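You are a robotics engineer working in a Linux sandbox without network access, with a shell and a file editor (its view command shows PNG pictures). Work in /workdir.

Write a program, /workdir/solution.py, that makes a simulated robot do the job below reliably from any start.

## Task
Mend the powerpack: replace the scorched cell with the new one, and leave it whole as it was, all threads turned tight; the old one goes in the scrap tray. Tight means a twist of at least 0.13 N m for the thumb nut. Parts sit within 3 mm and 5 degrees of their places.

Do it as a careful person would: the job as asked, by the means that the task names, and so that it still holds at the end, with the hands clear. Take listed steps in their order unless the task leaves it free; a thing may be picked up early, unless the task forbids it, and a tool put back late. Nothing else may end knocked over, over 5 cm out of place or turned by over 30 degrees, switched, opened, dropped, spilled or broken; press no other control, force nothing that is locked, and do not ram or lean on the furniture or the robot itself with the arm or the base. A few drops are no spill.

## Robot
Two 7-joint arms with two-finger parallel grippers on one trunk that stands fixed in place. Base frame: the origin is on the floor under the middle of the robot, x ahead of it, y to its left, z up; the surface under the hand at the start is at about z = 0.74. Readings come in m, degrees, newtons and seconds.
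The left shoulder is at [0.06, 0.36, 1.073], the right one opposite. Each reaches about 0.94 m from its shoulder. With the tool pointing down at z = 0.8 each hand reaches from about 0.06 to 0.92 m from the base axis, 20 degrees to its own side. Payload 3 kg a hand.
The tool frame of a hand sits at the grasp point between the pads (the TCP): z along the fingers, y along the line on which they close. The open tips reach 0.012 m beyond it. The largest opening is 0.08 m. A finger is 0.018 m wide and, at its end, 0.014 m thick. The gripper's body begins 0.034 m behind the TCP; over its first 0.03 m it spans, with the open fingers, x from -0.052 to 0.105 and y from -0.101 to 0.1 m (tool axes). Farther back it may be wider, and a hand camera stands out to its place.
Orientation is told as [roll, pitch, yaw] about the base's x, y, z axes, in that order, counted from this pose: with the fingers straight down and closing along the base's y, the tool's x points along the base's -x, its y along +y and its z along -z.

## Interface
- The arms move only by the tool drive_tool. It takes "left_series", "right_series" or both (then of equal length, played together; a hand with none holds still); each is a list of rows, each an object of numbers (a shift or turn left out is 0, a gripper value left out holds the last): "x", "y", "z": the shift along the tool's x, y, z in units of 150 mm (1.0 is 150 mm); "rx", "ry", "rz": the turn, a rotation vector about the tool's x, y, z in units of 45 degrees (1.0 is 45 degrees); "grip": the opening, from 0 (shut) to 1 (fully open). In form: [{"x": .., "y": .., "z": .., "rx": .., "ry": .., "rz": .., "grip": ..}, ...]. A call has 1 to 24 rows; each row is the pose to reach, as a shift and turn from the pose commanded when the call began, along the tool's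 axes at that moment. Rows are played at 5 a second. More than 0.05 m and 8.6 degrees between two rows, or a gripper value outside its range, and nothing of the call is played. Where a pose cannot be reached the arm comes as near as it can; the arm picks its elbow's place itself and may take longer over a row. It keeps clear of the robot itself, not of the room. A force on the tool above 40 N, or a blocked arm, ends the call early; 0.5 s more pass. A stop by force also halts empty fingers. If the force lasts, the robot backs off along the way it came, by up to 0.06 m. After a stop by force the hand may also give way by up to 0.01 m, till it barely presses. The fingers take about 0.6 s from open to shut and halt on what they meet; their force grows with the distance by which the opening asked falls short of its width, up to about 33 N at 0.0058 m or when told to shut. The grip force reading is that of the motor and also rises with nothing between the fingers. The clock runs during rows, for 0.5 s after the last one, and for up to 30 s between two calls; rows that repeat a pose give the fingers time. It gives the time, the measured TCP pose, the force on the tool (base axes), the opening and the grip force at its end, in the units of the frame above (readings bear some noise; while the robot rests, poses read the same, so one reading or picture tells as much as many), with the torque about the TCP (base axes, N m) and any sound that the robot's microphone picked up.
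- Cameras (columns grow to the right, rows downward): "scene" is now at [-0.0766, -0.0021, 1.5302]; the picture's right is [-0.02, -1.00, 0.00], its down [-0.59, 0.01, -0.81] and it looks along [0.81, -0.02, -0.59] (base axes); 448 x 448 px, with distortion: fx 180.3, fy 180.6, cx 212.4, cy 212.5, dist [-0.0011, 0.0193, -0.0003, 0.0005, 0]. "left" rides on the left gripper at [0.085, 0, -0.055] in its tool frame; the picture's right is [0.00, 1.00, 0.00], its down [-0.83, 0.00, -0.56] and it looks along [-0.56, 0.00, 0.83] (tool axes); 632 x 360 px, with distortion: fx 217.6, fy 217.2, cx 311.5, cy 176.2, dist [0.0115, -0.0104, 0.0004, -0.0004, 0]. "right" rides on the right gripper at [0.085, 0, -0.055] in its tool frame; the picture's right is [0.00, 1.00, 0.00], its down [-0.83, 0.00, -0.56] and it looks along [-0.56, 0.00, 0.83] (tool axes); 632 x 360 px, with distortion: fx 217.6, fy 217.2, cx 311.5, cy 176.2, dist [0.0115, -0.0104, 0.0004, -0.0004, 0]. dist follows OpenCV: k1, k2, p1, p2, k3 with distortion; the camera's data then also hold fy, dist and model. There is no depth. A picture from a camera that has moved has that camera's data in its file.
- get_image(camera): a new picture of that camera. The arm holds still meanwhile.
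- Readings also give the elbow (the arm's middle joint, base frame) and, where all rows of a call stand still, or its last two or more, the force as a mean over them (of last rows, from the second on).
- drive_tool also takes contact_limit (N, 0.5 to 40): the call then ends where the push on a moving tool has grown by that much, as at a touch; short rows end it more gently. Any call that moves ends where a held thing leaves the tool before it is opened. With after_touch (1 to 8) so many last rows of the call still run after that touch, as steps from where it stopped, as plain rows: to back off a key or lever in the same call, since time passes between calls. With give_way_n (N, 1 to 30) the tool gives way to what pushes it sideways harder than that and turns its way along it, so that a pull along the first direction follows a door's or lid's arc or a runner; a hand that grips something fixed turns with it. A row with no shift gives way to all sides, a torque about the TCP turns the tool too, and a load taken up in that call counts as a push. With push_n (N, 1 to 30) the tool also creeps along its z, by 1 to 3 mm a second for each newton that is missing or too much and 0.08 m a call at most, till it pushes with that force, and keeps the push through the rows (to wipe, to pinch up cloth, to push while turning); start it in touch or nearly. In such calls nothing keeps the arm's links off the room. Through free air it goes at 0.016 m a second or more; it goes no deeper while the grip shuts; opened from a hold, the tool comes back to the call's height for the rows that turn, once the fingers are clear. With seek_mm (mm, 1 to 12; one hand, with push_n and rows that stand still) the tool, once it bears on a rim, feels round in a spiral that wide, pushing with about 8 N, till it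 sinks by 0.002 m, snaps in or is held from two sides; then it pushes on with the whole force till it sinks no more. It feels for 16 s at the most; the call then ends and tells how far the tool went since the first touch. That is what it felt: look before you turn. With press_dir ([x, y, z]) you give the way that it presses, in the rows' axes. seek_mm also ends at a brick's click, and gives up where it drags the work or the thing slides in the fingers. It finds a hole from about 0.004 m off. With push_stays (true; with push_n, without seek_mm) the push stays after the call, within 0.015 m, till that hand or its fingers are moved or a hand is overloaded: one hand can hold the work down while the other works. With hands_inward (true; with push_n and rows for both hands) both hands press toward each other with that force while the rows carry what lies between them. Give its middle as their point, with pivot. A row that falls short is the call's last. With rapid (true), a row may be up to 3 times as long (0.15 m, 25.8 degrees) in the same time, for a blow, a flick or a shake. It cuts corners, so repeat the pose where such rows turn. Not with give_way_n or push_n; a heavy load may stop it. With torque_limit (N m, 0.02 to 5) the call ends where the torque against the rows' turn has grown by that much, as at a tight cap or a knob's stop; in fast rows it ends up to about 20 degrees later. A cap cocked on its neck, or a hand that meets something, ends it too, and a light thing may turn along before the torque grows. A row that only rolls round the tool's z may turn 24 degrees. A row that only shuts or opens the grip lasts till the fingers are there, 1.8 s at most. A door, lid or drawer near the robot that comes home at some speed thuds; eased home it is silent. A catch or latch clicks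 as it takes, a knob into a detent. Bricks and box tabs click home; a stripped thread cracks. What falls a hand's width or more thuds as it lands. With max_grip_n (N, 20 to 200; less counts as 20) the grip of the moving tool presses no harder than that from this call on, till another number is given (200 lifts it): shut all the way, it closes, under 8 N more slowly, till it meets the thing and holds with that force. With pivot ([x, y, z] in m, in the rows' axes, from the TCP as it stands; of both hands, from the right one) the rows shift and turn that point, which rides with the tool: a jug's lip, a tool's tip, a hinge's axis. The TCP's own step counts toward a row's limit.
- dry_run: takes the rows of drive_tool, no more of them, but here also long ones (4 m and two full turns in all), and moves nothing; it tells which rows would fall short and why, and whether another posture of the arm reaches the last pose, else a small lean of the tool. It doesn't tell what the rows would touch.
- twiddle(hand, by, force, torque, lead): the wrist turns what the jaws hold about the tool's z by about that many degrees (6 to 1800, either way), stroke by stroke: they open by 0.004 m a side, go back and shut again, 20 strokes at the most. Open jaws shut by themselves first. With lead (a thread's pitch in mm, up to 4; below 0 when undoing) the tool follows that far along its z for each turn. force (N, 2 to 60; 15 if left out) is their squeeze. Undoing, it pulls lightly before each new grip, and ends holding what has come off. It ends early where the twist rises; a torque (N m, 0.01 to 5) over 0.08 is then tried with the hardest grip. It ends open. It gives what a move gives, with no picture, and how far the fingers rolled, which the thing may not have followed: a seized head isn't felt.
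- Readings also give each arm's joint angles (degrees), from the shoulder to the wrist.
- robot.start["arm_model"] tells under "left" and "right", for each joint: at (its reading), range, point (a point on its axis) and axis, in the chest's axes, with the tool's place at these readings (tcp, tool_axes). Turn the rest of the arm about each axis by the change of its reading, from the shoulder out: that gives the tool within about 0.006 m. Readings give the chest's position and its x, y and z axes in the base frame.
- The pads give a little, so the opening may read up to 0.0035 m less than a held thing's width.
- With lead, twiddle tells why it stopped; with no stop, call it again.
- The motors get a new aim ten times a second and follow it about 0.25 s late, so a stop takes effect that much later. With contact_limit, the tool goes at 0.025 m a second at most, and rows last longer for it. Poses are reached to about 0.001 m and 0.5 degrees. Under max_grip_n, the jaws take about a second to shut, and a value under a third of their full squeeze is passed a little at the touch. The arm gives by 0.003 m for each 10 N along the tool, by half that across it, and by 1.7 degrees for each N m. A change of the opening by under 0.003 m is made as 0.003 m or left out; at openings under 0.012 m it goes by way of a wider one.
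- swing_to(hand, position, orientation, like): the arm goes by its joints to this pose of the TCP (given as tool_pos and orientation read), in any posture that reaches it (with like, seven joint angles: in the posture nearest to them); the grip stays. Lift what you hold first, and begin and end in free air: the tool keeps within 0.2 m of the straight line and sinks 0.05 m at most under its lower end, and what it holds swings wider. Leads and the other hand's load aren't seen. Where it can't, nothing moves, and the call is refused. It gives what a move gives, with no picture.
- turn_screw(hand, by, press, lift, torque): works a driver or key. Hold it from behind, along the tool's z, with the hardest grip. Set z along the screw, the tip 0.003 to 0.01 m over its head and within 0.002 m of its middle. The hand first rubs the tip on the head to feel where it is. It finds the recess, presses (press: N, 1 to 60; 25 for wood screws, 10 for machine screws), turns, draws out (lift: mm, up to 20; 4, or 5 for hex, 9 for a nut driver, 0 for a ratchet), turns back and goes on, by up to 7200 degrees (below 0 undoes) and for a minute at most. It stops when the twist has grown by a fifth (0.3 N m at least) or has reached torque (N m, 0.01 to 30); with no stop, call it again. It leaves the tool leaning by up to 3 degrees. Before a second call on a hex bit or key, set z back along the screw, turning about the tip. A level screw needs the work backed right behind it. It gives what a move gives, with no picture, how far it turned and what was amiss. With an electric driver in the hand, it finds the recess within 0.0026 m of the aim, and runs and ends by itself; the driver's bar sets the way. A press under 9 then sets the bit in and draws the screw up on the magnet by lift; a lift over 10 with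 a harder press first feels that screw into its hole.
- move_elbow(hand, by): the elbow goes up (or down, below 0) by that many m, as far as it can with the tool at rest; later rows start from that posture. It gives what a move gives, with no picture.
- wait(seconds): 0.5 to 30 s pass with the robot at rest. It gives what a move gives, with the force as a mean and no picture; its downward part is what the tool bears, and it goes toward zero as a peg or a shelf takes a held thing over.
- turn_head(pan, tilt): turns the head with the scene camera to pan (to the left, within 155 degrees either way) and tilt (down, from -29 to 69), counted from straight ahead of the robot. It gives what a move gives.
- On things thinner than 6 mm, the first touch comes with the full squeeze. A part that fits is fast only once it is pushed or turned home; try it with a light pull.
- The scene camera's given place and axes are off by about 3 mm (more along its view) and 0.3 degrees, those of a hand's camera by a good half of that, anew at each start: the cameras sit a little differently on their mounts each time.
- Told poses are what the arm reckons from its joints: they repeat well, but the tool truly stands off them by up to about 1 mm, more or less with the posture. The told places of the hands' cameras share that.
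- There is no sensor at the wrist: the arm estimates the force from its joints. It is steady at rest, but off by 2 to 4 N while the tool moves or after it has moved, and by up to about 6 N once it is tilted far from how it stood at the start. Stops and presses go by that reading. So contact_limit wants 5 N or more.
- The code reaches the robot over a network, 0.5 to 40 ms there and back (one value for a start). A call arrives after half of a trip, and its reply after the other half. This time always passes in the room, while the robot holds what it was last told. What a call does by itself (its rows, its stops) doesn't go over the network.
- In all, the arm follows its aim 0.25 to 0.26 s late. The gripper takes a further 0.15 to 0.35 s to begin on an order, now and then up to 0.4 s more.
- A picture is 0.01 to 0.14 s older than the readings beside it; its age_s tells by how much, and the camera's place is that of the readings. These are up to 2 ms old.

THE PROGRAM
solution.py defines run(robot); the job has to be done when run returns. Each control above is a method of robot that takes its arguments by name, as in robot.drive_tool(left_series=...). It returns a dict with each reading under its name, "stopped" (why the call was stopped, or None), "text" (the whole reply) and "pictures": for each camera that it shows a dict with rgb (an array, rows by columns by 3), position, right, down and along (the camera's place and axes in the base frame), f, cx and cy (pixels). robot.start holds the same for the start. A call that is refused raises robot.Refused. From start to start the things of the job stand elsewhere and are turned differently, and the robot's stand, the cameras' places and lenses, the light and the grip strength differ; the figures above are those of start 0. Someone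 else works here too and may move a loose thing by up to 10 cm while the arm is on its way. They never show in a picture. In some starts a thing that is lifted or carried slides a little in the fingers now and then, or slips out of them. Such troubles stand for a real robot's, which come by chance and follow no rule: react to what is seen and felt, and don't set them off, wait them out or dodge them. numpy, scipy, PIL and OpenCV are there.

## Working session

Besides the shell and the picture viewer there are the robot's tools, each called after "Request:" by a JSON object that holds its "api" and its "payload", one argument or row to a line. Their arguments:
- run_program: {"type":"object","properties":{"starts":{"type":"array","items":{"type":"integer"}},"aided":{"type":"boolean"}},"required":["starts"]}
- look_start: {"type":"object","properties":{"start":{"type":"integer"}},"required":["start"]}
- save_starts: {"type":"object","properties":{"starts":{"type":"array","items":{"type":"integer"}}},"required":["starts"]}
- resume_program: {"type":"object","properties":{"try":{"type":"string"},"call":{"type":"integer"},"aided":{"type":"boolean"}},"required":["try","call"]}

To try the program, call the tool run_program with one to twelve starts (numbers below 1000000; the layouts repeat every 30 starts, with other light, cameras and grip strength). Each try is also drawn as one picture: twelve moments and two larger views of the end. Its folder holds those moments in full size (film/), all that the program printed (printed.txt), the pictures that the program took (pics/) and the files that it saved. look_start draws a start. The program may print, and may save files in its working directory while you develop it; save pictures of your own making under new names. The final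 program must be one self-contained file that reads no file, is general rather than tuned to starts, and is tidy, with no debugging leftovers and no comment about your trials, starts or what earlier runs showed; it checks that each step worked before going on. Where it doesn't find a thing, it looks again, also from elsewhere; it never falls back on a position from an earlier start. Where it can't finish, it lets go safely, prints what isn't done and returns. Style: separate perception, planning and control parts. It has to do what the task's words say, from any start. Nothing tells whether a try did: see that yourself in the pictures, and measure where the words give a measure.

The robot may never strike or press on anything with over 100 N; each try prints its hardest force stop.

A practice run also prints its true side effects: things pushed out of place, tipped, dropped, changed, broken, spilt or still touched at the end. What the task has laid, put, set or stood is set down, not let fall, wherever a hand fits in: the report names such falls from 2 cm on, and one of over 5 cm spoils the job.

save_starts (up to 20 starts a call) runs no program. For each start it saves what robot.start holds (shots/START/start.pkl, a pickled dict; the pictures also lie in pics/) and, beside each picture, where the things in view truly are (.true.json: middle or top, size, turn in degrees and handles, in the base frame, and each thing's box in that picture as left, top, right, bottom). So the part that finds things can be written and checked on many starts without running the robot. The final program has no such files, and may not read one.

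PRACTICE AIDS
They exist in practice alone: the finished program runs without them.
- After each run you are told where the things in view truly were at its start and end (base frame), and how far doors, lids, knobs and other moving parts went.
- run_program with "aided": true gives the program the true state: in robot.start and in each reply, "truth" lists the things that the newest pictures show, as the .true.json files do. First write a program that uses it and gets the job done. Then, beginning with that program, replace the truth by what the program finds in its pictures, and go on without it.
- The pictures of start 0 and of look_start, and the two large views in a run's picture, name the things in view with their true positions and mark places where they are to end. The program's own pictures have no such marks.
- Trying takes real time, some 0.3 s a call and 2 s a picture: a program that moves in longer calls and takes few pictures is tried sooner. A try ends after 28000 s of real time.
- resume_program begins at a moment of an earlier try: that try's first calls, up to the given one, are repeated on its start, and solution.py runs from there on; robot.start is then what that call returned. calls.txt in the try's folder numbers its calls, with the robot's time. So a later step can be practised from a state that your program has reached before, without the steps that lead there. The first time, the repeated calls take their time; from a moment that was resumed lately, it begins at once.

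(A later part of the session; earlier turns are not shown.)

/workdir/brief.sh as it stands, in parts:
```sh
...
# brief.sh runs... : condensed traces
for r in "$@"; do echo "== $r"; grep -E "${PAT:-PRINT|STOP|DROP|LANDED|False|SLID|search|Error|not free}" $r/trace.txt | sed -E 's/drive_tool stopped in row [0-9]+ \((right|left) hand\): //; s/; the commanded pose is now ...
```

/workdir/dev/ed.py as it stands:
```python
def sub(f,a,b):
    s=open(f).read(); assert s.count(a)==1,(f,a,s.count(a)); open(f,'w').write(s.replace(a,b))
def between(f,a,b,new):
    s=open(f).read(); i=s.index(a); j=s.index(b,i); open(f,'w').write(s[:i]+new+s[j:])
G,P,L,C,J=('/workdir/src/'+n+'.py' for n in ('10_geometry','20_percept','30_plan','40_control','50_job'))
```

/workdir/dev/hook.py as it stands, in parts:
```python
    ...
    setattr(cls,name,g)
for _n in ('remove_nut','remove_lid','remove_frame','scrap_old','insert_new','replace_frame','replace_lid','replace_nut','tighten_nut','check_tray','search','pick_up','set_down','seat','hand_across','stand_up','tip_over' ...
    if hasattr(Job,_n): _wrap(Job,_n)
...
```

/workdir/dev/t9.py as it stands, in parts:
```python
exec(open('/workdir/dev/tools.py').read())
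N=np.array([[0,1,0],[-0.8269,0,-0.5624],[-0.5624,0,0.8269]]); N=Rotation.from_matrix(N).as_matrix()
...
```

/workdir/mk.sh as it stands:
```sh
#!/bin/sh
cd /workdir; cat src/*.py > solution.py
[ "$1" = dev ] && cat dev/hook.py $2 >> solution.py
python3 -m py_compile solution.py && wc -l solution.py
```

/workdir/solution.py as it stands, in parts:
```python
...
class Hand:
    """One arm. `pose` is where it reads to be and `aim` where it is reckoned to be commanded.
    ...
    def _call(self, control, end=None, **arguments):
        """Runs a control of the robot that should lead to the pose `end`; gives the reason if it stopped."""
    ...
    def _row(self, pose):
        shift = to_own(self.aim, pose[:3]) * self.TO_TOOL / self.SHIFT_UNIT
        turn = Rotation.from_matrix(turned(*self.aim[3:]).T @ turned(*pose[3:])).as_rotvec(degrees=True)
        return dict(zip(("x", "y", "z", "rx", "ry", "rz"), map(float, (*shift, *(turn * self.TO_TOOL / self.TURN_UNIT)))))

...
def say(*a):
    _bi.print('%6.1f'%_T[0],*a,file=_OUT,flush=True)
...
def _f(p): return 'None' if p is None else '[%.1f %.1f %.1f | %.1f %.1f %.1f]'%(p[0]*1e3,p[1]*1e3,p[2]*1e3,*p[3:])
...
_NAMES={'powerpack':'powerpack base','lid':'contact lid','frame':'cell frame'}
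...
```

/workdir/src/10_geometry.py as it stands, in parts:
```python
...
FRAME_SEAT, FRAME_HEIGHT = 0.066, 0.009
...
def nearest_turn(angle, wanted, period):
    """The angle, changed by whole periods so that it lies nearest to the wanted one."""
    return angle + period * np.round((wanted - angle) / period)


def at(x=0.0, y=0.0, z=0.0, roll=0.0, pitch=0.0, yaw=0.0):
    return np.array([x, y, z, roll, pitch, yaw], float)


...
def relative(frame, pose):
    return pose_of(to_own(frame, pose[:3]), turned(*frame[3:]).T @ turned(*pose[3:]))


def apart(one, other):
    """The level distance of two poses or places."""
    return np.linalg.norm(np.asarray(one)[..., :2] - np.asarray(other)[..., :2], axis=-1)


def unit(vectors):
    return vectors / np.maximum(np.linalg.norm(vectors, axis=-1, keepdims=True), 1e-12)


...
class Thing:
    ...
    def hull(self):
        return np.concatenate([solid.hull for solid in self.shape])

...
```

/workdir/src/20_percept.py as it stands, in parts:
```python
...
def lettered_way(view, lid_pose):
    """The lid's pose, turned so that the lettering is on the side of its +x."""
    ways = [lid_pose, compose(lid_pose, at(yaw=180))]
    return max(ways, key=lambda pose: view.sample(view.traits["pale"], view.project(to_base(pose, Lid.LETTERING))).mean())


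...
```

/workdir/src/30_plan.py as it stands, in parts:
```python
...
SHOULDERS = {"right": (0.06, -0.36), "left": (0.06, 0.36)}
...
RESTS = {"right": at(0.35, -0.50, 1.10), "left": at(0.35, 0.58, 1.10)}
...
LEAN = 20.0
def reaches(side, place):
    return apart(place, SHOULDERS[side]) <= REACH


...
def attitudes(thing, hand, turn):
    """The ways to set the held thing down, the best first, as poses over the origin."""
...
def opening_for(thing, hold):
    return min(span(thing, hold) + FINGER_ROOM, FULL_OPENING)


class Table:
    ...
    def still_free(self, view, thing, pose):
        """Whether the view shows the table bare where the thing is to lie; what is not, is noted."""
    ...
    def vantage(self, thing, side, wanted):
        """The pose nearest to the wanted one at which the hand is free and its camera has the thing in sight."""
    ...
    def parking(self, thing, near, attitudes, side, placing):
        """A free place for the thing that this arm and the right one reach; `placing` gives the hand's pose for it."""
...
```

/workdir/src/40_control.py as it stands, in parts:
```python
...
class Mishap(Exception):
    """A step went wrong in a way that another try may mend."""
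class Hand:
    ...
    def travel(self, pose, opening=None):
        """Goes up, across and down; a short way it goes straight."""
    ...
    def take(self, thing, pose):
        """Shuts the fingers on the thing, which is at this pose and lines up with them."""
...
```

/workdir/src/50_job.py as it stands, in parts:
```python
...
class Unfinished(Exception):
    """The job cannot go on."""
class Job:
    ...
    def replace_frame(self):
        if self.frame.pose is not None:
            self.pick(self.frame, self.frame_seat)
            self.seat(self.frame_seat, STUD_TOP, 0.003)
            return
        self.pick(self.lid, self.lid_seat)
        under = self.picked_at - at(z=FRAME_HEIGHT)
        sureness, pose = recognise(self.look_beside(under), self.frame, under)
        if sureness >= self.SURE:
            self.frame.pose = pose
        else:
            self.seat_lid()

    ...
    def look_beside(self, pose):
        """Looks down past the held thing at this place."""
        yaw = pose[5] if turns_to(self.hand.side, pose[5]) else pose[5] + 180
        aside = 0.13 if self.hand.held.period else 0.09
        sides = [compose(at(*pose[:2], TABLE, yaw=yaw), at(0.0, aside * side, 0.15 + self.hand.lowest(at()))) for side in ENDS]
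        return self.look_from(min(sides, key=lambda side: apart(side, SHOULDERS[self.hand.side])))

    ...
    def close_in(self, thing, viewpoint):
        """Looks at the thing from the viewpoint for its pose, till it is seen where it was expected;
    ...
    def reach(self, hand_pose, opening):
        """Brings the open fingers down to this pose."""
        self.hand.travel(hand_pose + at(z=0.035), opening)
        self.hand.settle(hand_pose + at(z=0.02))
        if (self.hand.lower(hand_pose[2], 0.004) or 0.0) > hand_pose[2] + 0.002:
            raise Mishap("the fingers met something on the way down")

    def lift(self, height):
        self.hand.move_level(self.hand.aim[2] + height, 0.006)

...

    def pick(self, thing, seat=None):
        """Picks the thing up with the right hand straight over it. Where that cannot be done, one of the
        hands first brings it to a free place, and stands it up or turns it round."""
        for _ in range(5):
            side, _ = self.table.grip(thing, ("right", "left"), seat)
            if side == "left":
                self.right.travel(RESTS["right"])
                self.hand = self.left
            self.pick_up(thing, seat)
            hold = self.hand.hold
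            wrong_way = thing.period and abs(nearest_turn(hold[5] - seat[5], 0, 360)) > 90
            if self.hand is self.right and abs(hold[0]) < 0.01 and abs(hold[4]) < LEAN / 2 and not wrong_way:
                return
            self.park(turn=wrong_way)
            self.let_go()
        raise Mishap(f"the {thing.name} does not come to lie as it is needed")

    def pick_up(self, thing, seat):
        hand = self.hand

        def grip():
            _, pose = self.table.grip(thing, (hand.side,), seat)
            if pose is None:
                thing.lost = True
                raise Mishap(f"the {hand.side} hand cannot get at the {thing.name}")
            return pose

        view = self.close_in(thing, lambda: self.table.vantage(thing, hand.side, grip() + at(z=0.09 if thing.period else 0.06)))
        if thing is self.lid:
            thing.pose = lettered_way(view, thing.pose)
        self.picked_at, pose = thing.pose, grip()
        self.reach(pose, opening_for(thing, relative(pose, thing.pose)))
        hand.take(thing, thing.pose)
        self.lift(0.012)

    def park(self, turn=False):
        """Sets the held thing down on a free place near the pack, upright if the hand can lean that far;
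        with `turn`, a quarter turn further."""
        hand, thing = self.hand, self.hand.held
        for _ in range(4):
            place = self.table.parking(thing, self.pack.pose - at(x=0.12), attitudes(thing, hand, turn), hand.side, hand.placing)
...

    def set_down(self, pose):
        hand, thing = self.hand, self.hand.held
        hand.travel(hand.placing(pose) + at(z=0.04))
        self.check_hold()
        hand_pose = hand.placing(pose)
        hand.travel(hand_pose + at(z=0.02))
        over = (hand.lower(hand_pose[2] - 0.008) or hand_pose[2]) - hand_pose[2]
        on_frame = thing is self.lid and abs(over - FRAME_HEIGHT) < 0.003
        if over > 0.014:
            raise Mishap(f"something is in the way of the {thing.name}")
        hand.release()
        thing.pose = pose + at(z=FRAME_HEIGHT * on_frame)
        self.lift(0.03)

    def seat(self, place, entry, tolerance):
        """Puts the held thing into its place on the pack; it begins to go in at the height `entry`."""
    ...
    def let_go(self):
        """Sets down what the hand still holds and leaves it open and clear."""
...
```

```bash
cd /workdir/dev && cat > /tmp/e4.py <<'EOF'
import sys; sys.path.insert(0,'/workdir/dev')
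from ed import *
between(J,'    def pick(self','    def set_down(','''    def pick(self, thing, seat=None):
        """Picks the thing up with the right hand straight over it, and gives the pose that it had. Where that
        cannot be done, one of the hands first brings it to a free place, and stands it up or turns it round."""
        for _ in range(5):
            side = self.table.grip(thing, SHOULDERS, seat)[0] or self.make_room(thing, seat)
            if side == "left":
                self.right.travel(RESTS["right"])
                self.hand = self.left
            pose, hold = self.pick_up(thing, seat), self.hand.hold
            wrong_way = thing.period and abs(nearest_turn(hold[5] - seat[5], 0, 360)) > 90
            if self.hand is self.right and abs(hold[0]) < 0.01 and abs(hold[4]) < LEAN / 2 and not wrong_way:
                return pose
            self.park(turn=wrong_way)
            self.let_go()
        raise Mishap(f"the {thing.name} does not come to lie as it is needed")

    def make_room(self, thing, seat):
        """Looks closer at a thing that no hand gets at, and gives the side of the hand that then does.
        If there is still none, the nearest loose thing is taken out of the way."""
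        if reaches("right", thing.pose):
            self.close_in(thing, lambda: at(*thing.pose[:2], 0.92, yaw=90))
        side = self.table.grip(thing, SHOULDERS, seat)[0]
        if side:
            return side
        loose = [other for other in (self.lid, self.frame, *self.nuts.values())
                 if other is not thing and other.pose is not None and self.table.grip(other, ("right",), at())[0]]
        if loose:
            other = min(loose, key=lambda other: apart(other.pose, thing.pose) - other.hull[:, 0].max() / 2)
            away = thing.pose[:2] + 0.2 * unit(self.pick_up(other, at())[:2] - thing.pose[:2])
            self.park(near=away)
        thing.lost = True
        raise Mishap(f"the {thing.name} is boxed in")

    def pick_up(self, thing, seat):
        hand = self.hand

        def grip():
            _, pose = self.table.grip(thing, (hand.side,), seat)
            if pose is None:
                raise Mishap(f"the {hand.side} hand cannot get at the {thing.name}")
            return pose

        view = self.close_in(thing, lambda: self.table.vantage(thing, hand.side, grip() + at(z=0.09 if thing.period else 0.06)))
        if thing is self.lid:
            thing.pose = lettered_way(view, thing.pose)
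        pose, hand_pose = thing.pose, grip()
        self.reach(hand_pose, opening_for(thing, relative(hand_pose, pose)))
        hand.take(thing, pose)
        self.lift(0.012)
        return pose

    def park(self, turn=False, near=None):
        """Sets the held thing down on a free place, by the pack if no other is named, and upright if
        the hand can lean that far; with `turn`, a quarter turn further."""
        hand, thing = self.hand, self.hand.held
        near = self.pack.pose - at(x=0.14) if near is None else near
        for _ in range(4):
            place = self.table.parking(thing, near, attitudes(thing, hand, turn), hand.side, hand.placing)
            if place is None:
                break
            if self.table.still_free(self.look_beside(place), thing, place):
                self.set_down(place)
                return self.close_in(thing, lambda: self.table.vantage(thing, hand.side, at(*thing.pose[:2], 0.85, yaw=hand.aim[5])
                                                                       + at(z=0.0 if thing.pose[4] else thing.hold_at - 0.02)))
        raise Unfinished(f"there is no free place for the {thing.name}")

''')
sub(J,'''        self.pick(self.lid, self.lid_seat)
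        under = self.picked_at - at(z=FRAME_HEIGHT)
''','''        under = self.pick(self.lid, self.lid_seat) - at(z=FRAME_HEIGHT)
''')
sub('/workdir/dev/hook.py',"'hand_across','stand_up','tip_over'","'straighten','make_room'")
EOF
python3 /tmp/e4.py; cd /workdir; for r in runs/023_start1 runs/023_start7 runs/029_start{1,2,7,13}; do grep -E "take [rl]|left the tool|^ *[0-9.]+ #[0-9]+ (seat|set_down)" $r/trace.txt | grep -B2 "left the tool" | cut -c1-150 | sed -E 's/drive_tool stopped in row//'; done
```

```text
1212.6 #542 set_down [448.0 -44.0 740.0 | 0.0 0.0 0.0]
1241.3 #565 seat [63.0 0.0 95.0 | 0.0 0.0 0.0] 0.099 0.002
1243.1   #566 STOP  7 (right hand): the held thing left the tool; the commanded pose is now the measured one [0.4479, -0.0438
1263.2 #581 seat [63.0 0.0 95.0 | 0.0 0.0 0.0] 0.099 0.002
1267.3   #583 STOP  9 (right hand): the held thing left the tool; the commanded pose is now the measured one [0.4776, -0.0383
1289.9 #600 seat [63.0 0.0 95.0 | 0.0 0.0 0.0] 0.099 0.002
1383.0 #700 set_down [448.0 -44.0 740.0 | 0.0 0.0 0.0]
1384.4   #701 STOP  5 (right hand): the held thing left the tool; the commanded pose is now the measured one [0.4499, -0.0434
 266.0 #49 set_down [496.0 8.0 740.0 | 0.0 0.0 0.0]
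 488.8 #80 set_down [444.0 0.0 740.0 | 0.0 0.0 45.0]
 517.2   #100 STOP  7 (right hand): the held thing left the tool; the commanded pose is now the measured one [0.6114, 0.0054,
--
 771.6 #270 seat [0.0 0.0 66.0 | 0.0 0.0 0.0] 0.099 0.003
 804.0 #292 seat [0.0 0.0 75.0 | 0.0 -0.0 0.0] 0.099 0.003
 805.7   #293 STOP  7 (right hand): the held thing left the tool; the commanded pose is now the measured one [0.459, 0.0762, 
--
1341.4 #628 seat [63.0 0.0 95.0 | 0.0 0.0 0.0] 0.099 0.002
1439.9 #731 set_down [492.0 8.0 740.0 | 0.0 0.0 0.0]
1441.4   #732 STOP  5 (right hand): the held thing left the tool; the commanded pose is now the measured one [0.4943, 0.0071,
--
1586.9 #866 set_down [488.0 0.0 740.0 | 0.0 0.0 0.0]
1615.0 #888 seat [63.0 0.0 95.0 | 0.0 0.0 0.0] 0.099 0.002
1618.5   #890 STOP  5 (right hand): the held thing left the tool; the commanded pose is now the measured one [0.5069, 0.0057,
 269.8 #47 set_down [444.0 -44.0 740.0 | 0.0 0.0 0.0]
 483.2   #73 take r 0.0201 [0.1 0.1 -13.5 | 0.5 -0.0 0.0] hand 0 261
 490.0   #76 STOP  20 (right hand): the held thing left the tool; the commanded pose is now the measured one [0.3598, -0.0671
 684.5   #226 take r 0.0483 [0.0 0.0 -13.3 | -0.0 0.1 -0.0] hand -0 -19
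 685.8 #227 seat [0.0 0.0 75.0 | 0.0 -0.0 0.0] 0.099 0.003
 687.1   #228 STOP  4 (right hand): the held thing left the tool; the commanded pose is now the measured one [0.4645, 0.0194,
--
 750.0   #275 take r 0.0203 [-0.1 -0.0 -13.2 | -0.0 0.2 0.0] hand -0 30
 751.3 #276 seat [-63.0 0.0 95.0 | 0.0 0.0 0.0] 0.099 0.002
 754.8   #278 STOP  6 (right hand): the held thing left the tool; the commanded pose is now the measured one [0.51, -0.0459, 
 593.3   #151 take l 0.0172 [-0.4 -0.0 -62.6 | 0.0 -0.0 0.0] hand 0 -60
 600.3 #155 set_down [536.0 40.0 740.0 | 0.0 0.0 45.0]
 601.7   #156 STOP  5 (left hand): the held thing left the tool; the commanded pose is now the measured one [0.3499, -0.4995,
 607.8   #172 take r 0.0173 [0.4 0.0 -63.7 | 0.0 -0.2 -0.0] hand 0 90
 609.1 #173 seat [-11.3 0.0 8.0 | 0.0 0.0 0.0] 0.036 0.008
 610.9   #174 STOP  6 (right hand): the held thing left the tool; the commanded pose is now the measured one [0.5885, 0.1507,
```

```bash
cd /workdir && cat > dev/x_chaos.py <<'EOF'

# ---- forced drops at random rows of the carrying moves
_RNG=[None]; _WATCH=[None]; _RATE={'thumb nut':1/70,'lid':1/45,'frame':1/45,'new cell':1/50,'scorched cell':1/50}; _SEED=1; _MOST=[5]
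_drive0=Hand._drive
def _drive1(self,poses,opening=None,**options):
    if _RNG[0] is None: _RNG[0]=np.random.RandomState(int(abs(self.robot.start['right_tool_pos'][0])*1e4)+_SEED)
    if self.held and opening is None and not options and len(poses)>=3 and _MOST[0]>0:
        hit=np.flatnonzero(_RNG[0].rand(len(poses))<_RATE[self.held.name])
        if len(hit):
            k=max(hit[0]-1,0); ps=(list(poses)+[poses[-1]]*3)[:k+4]; _MOST[0]-=1
            rows=[dict(self._row(p),grip=0.0 if i<k else min(1.0,(self.gap+0.008)/0.08)) for i,p in enumerate(ps)]
            self._call(self.robot.drive_tool,None,**{self.side+'_series':rows})
            say('DROP',self.held.name,'#%d'%self.robot.n,_f(ps[min(k+2,len(ps)-1)]),[f.name for f in _tb.extract_stack()[::-1][2:7]])
            _WATCH[0]=self.held.name; _drive0(self,[self.aim],0.0)
            return 'the held thing left the tool'
    return _drive0(self,poses,opening,**options)
Hand._drive=_drive1
_look3=Hand.look
def _look4(self):
    v=_look3(self)
    if _WATCH[0]:
        names=['contact lid','cell frame'] if _WATCH[0] in ('lid','frame') else [_WATCH[0]]
        c=[(t['name'][-5:],t['centre'],t['tilt'],t['yaw']) for t in self.robot.truth if t['name'] in names]
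        if len(c)>=(2 if _WATCH[0]=='thumb nut' else 1) and any(t['name']==_NAMES.get(_WATCH[0],_WATCH[0]) for t in self.robot.truth): say('LANDED #%d'%self.robot.n,c); _WATCH[0]=None
    return v
Hand.look=_look4
EOF
./mk.sh dev dev/x_chaos.py && python3 -m pyflakes solution.py 2>/dev/null | head
```

```text
1574 solution.py
```

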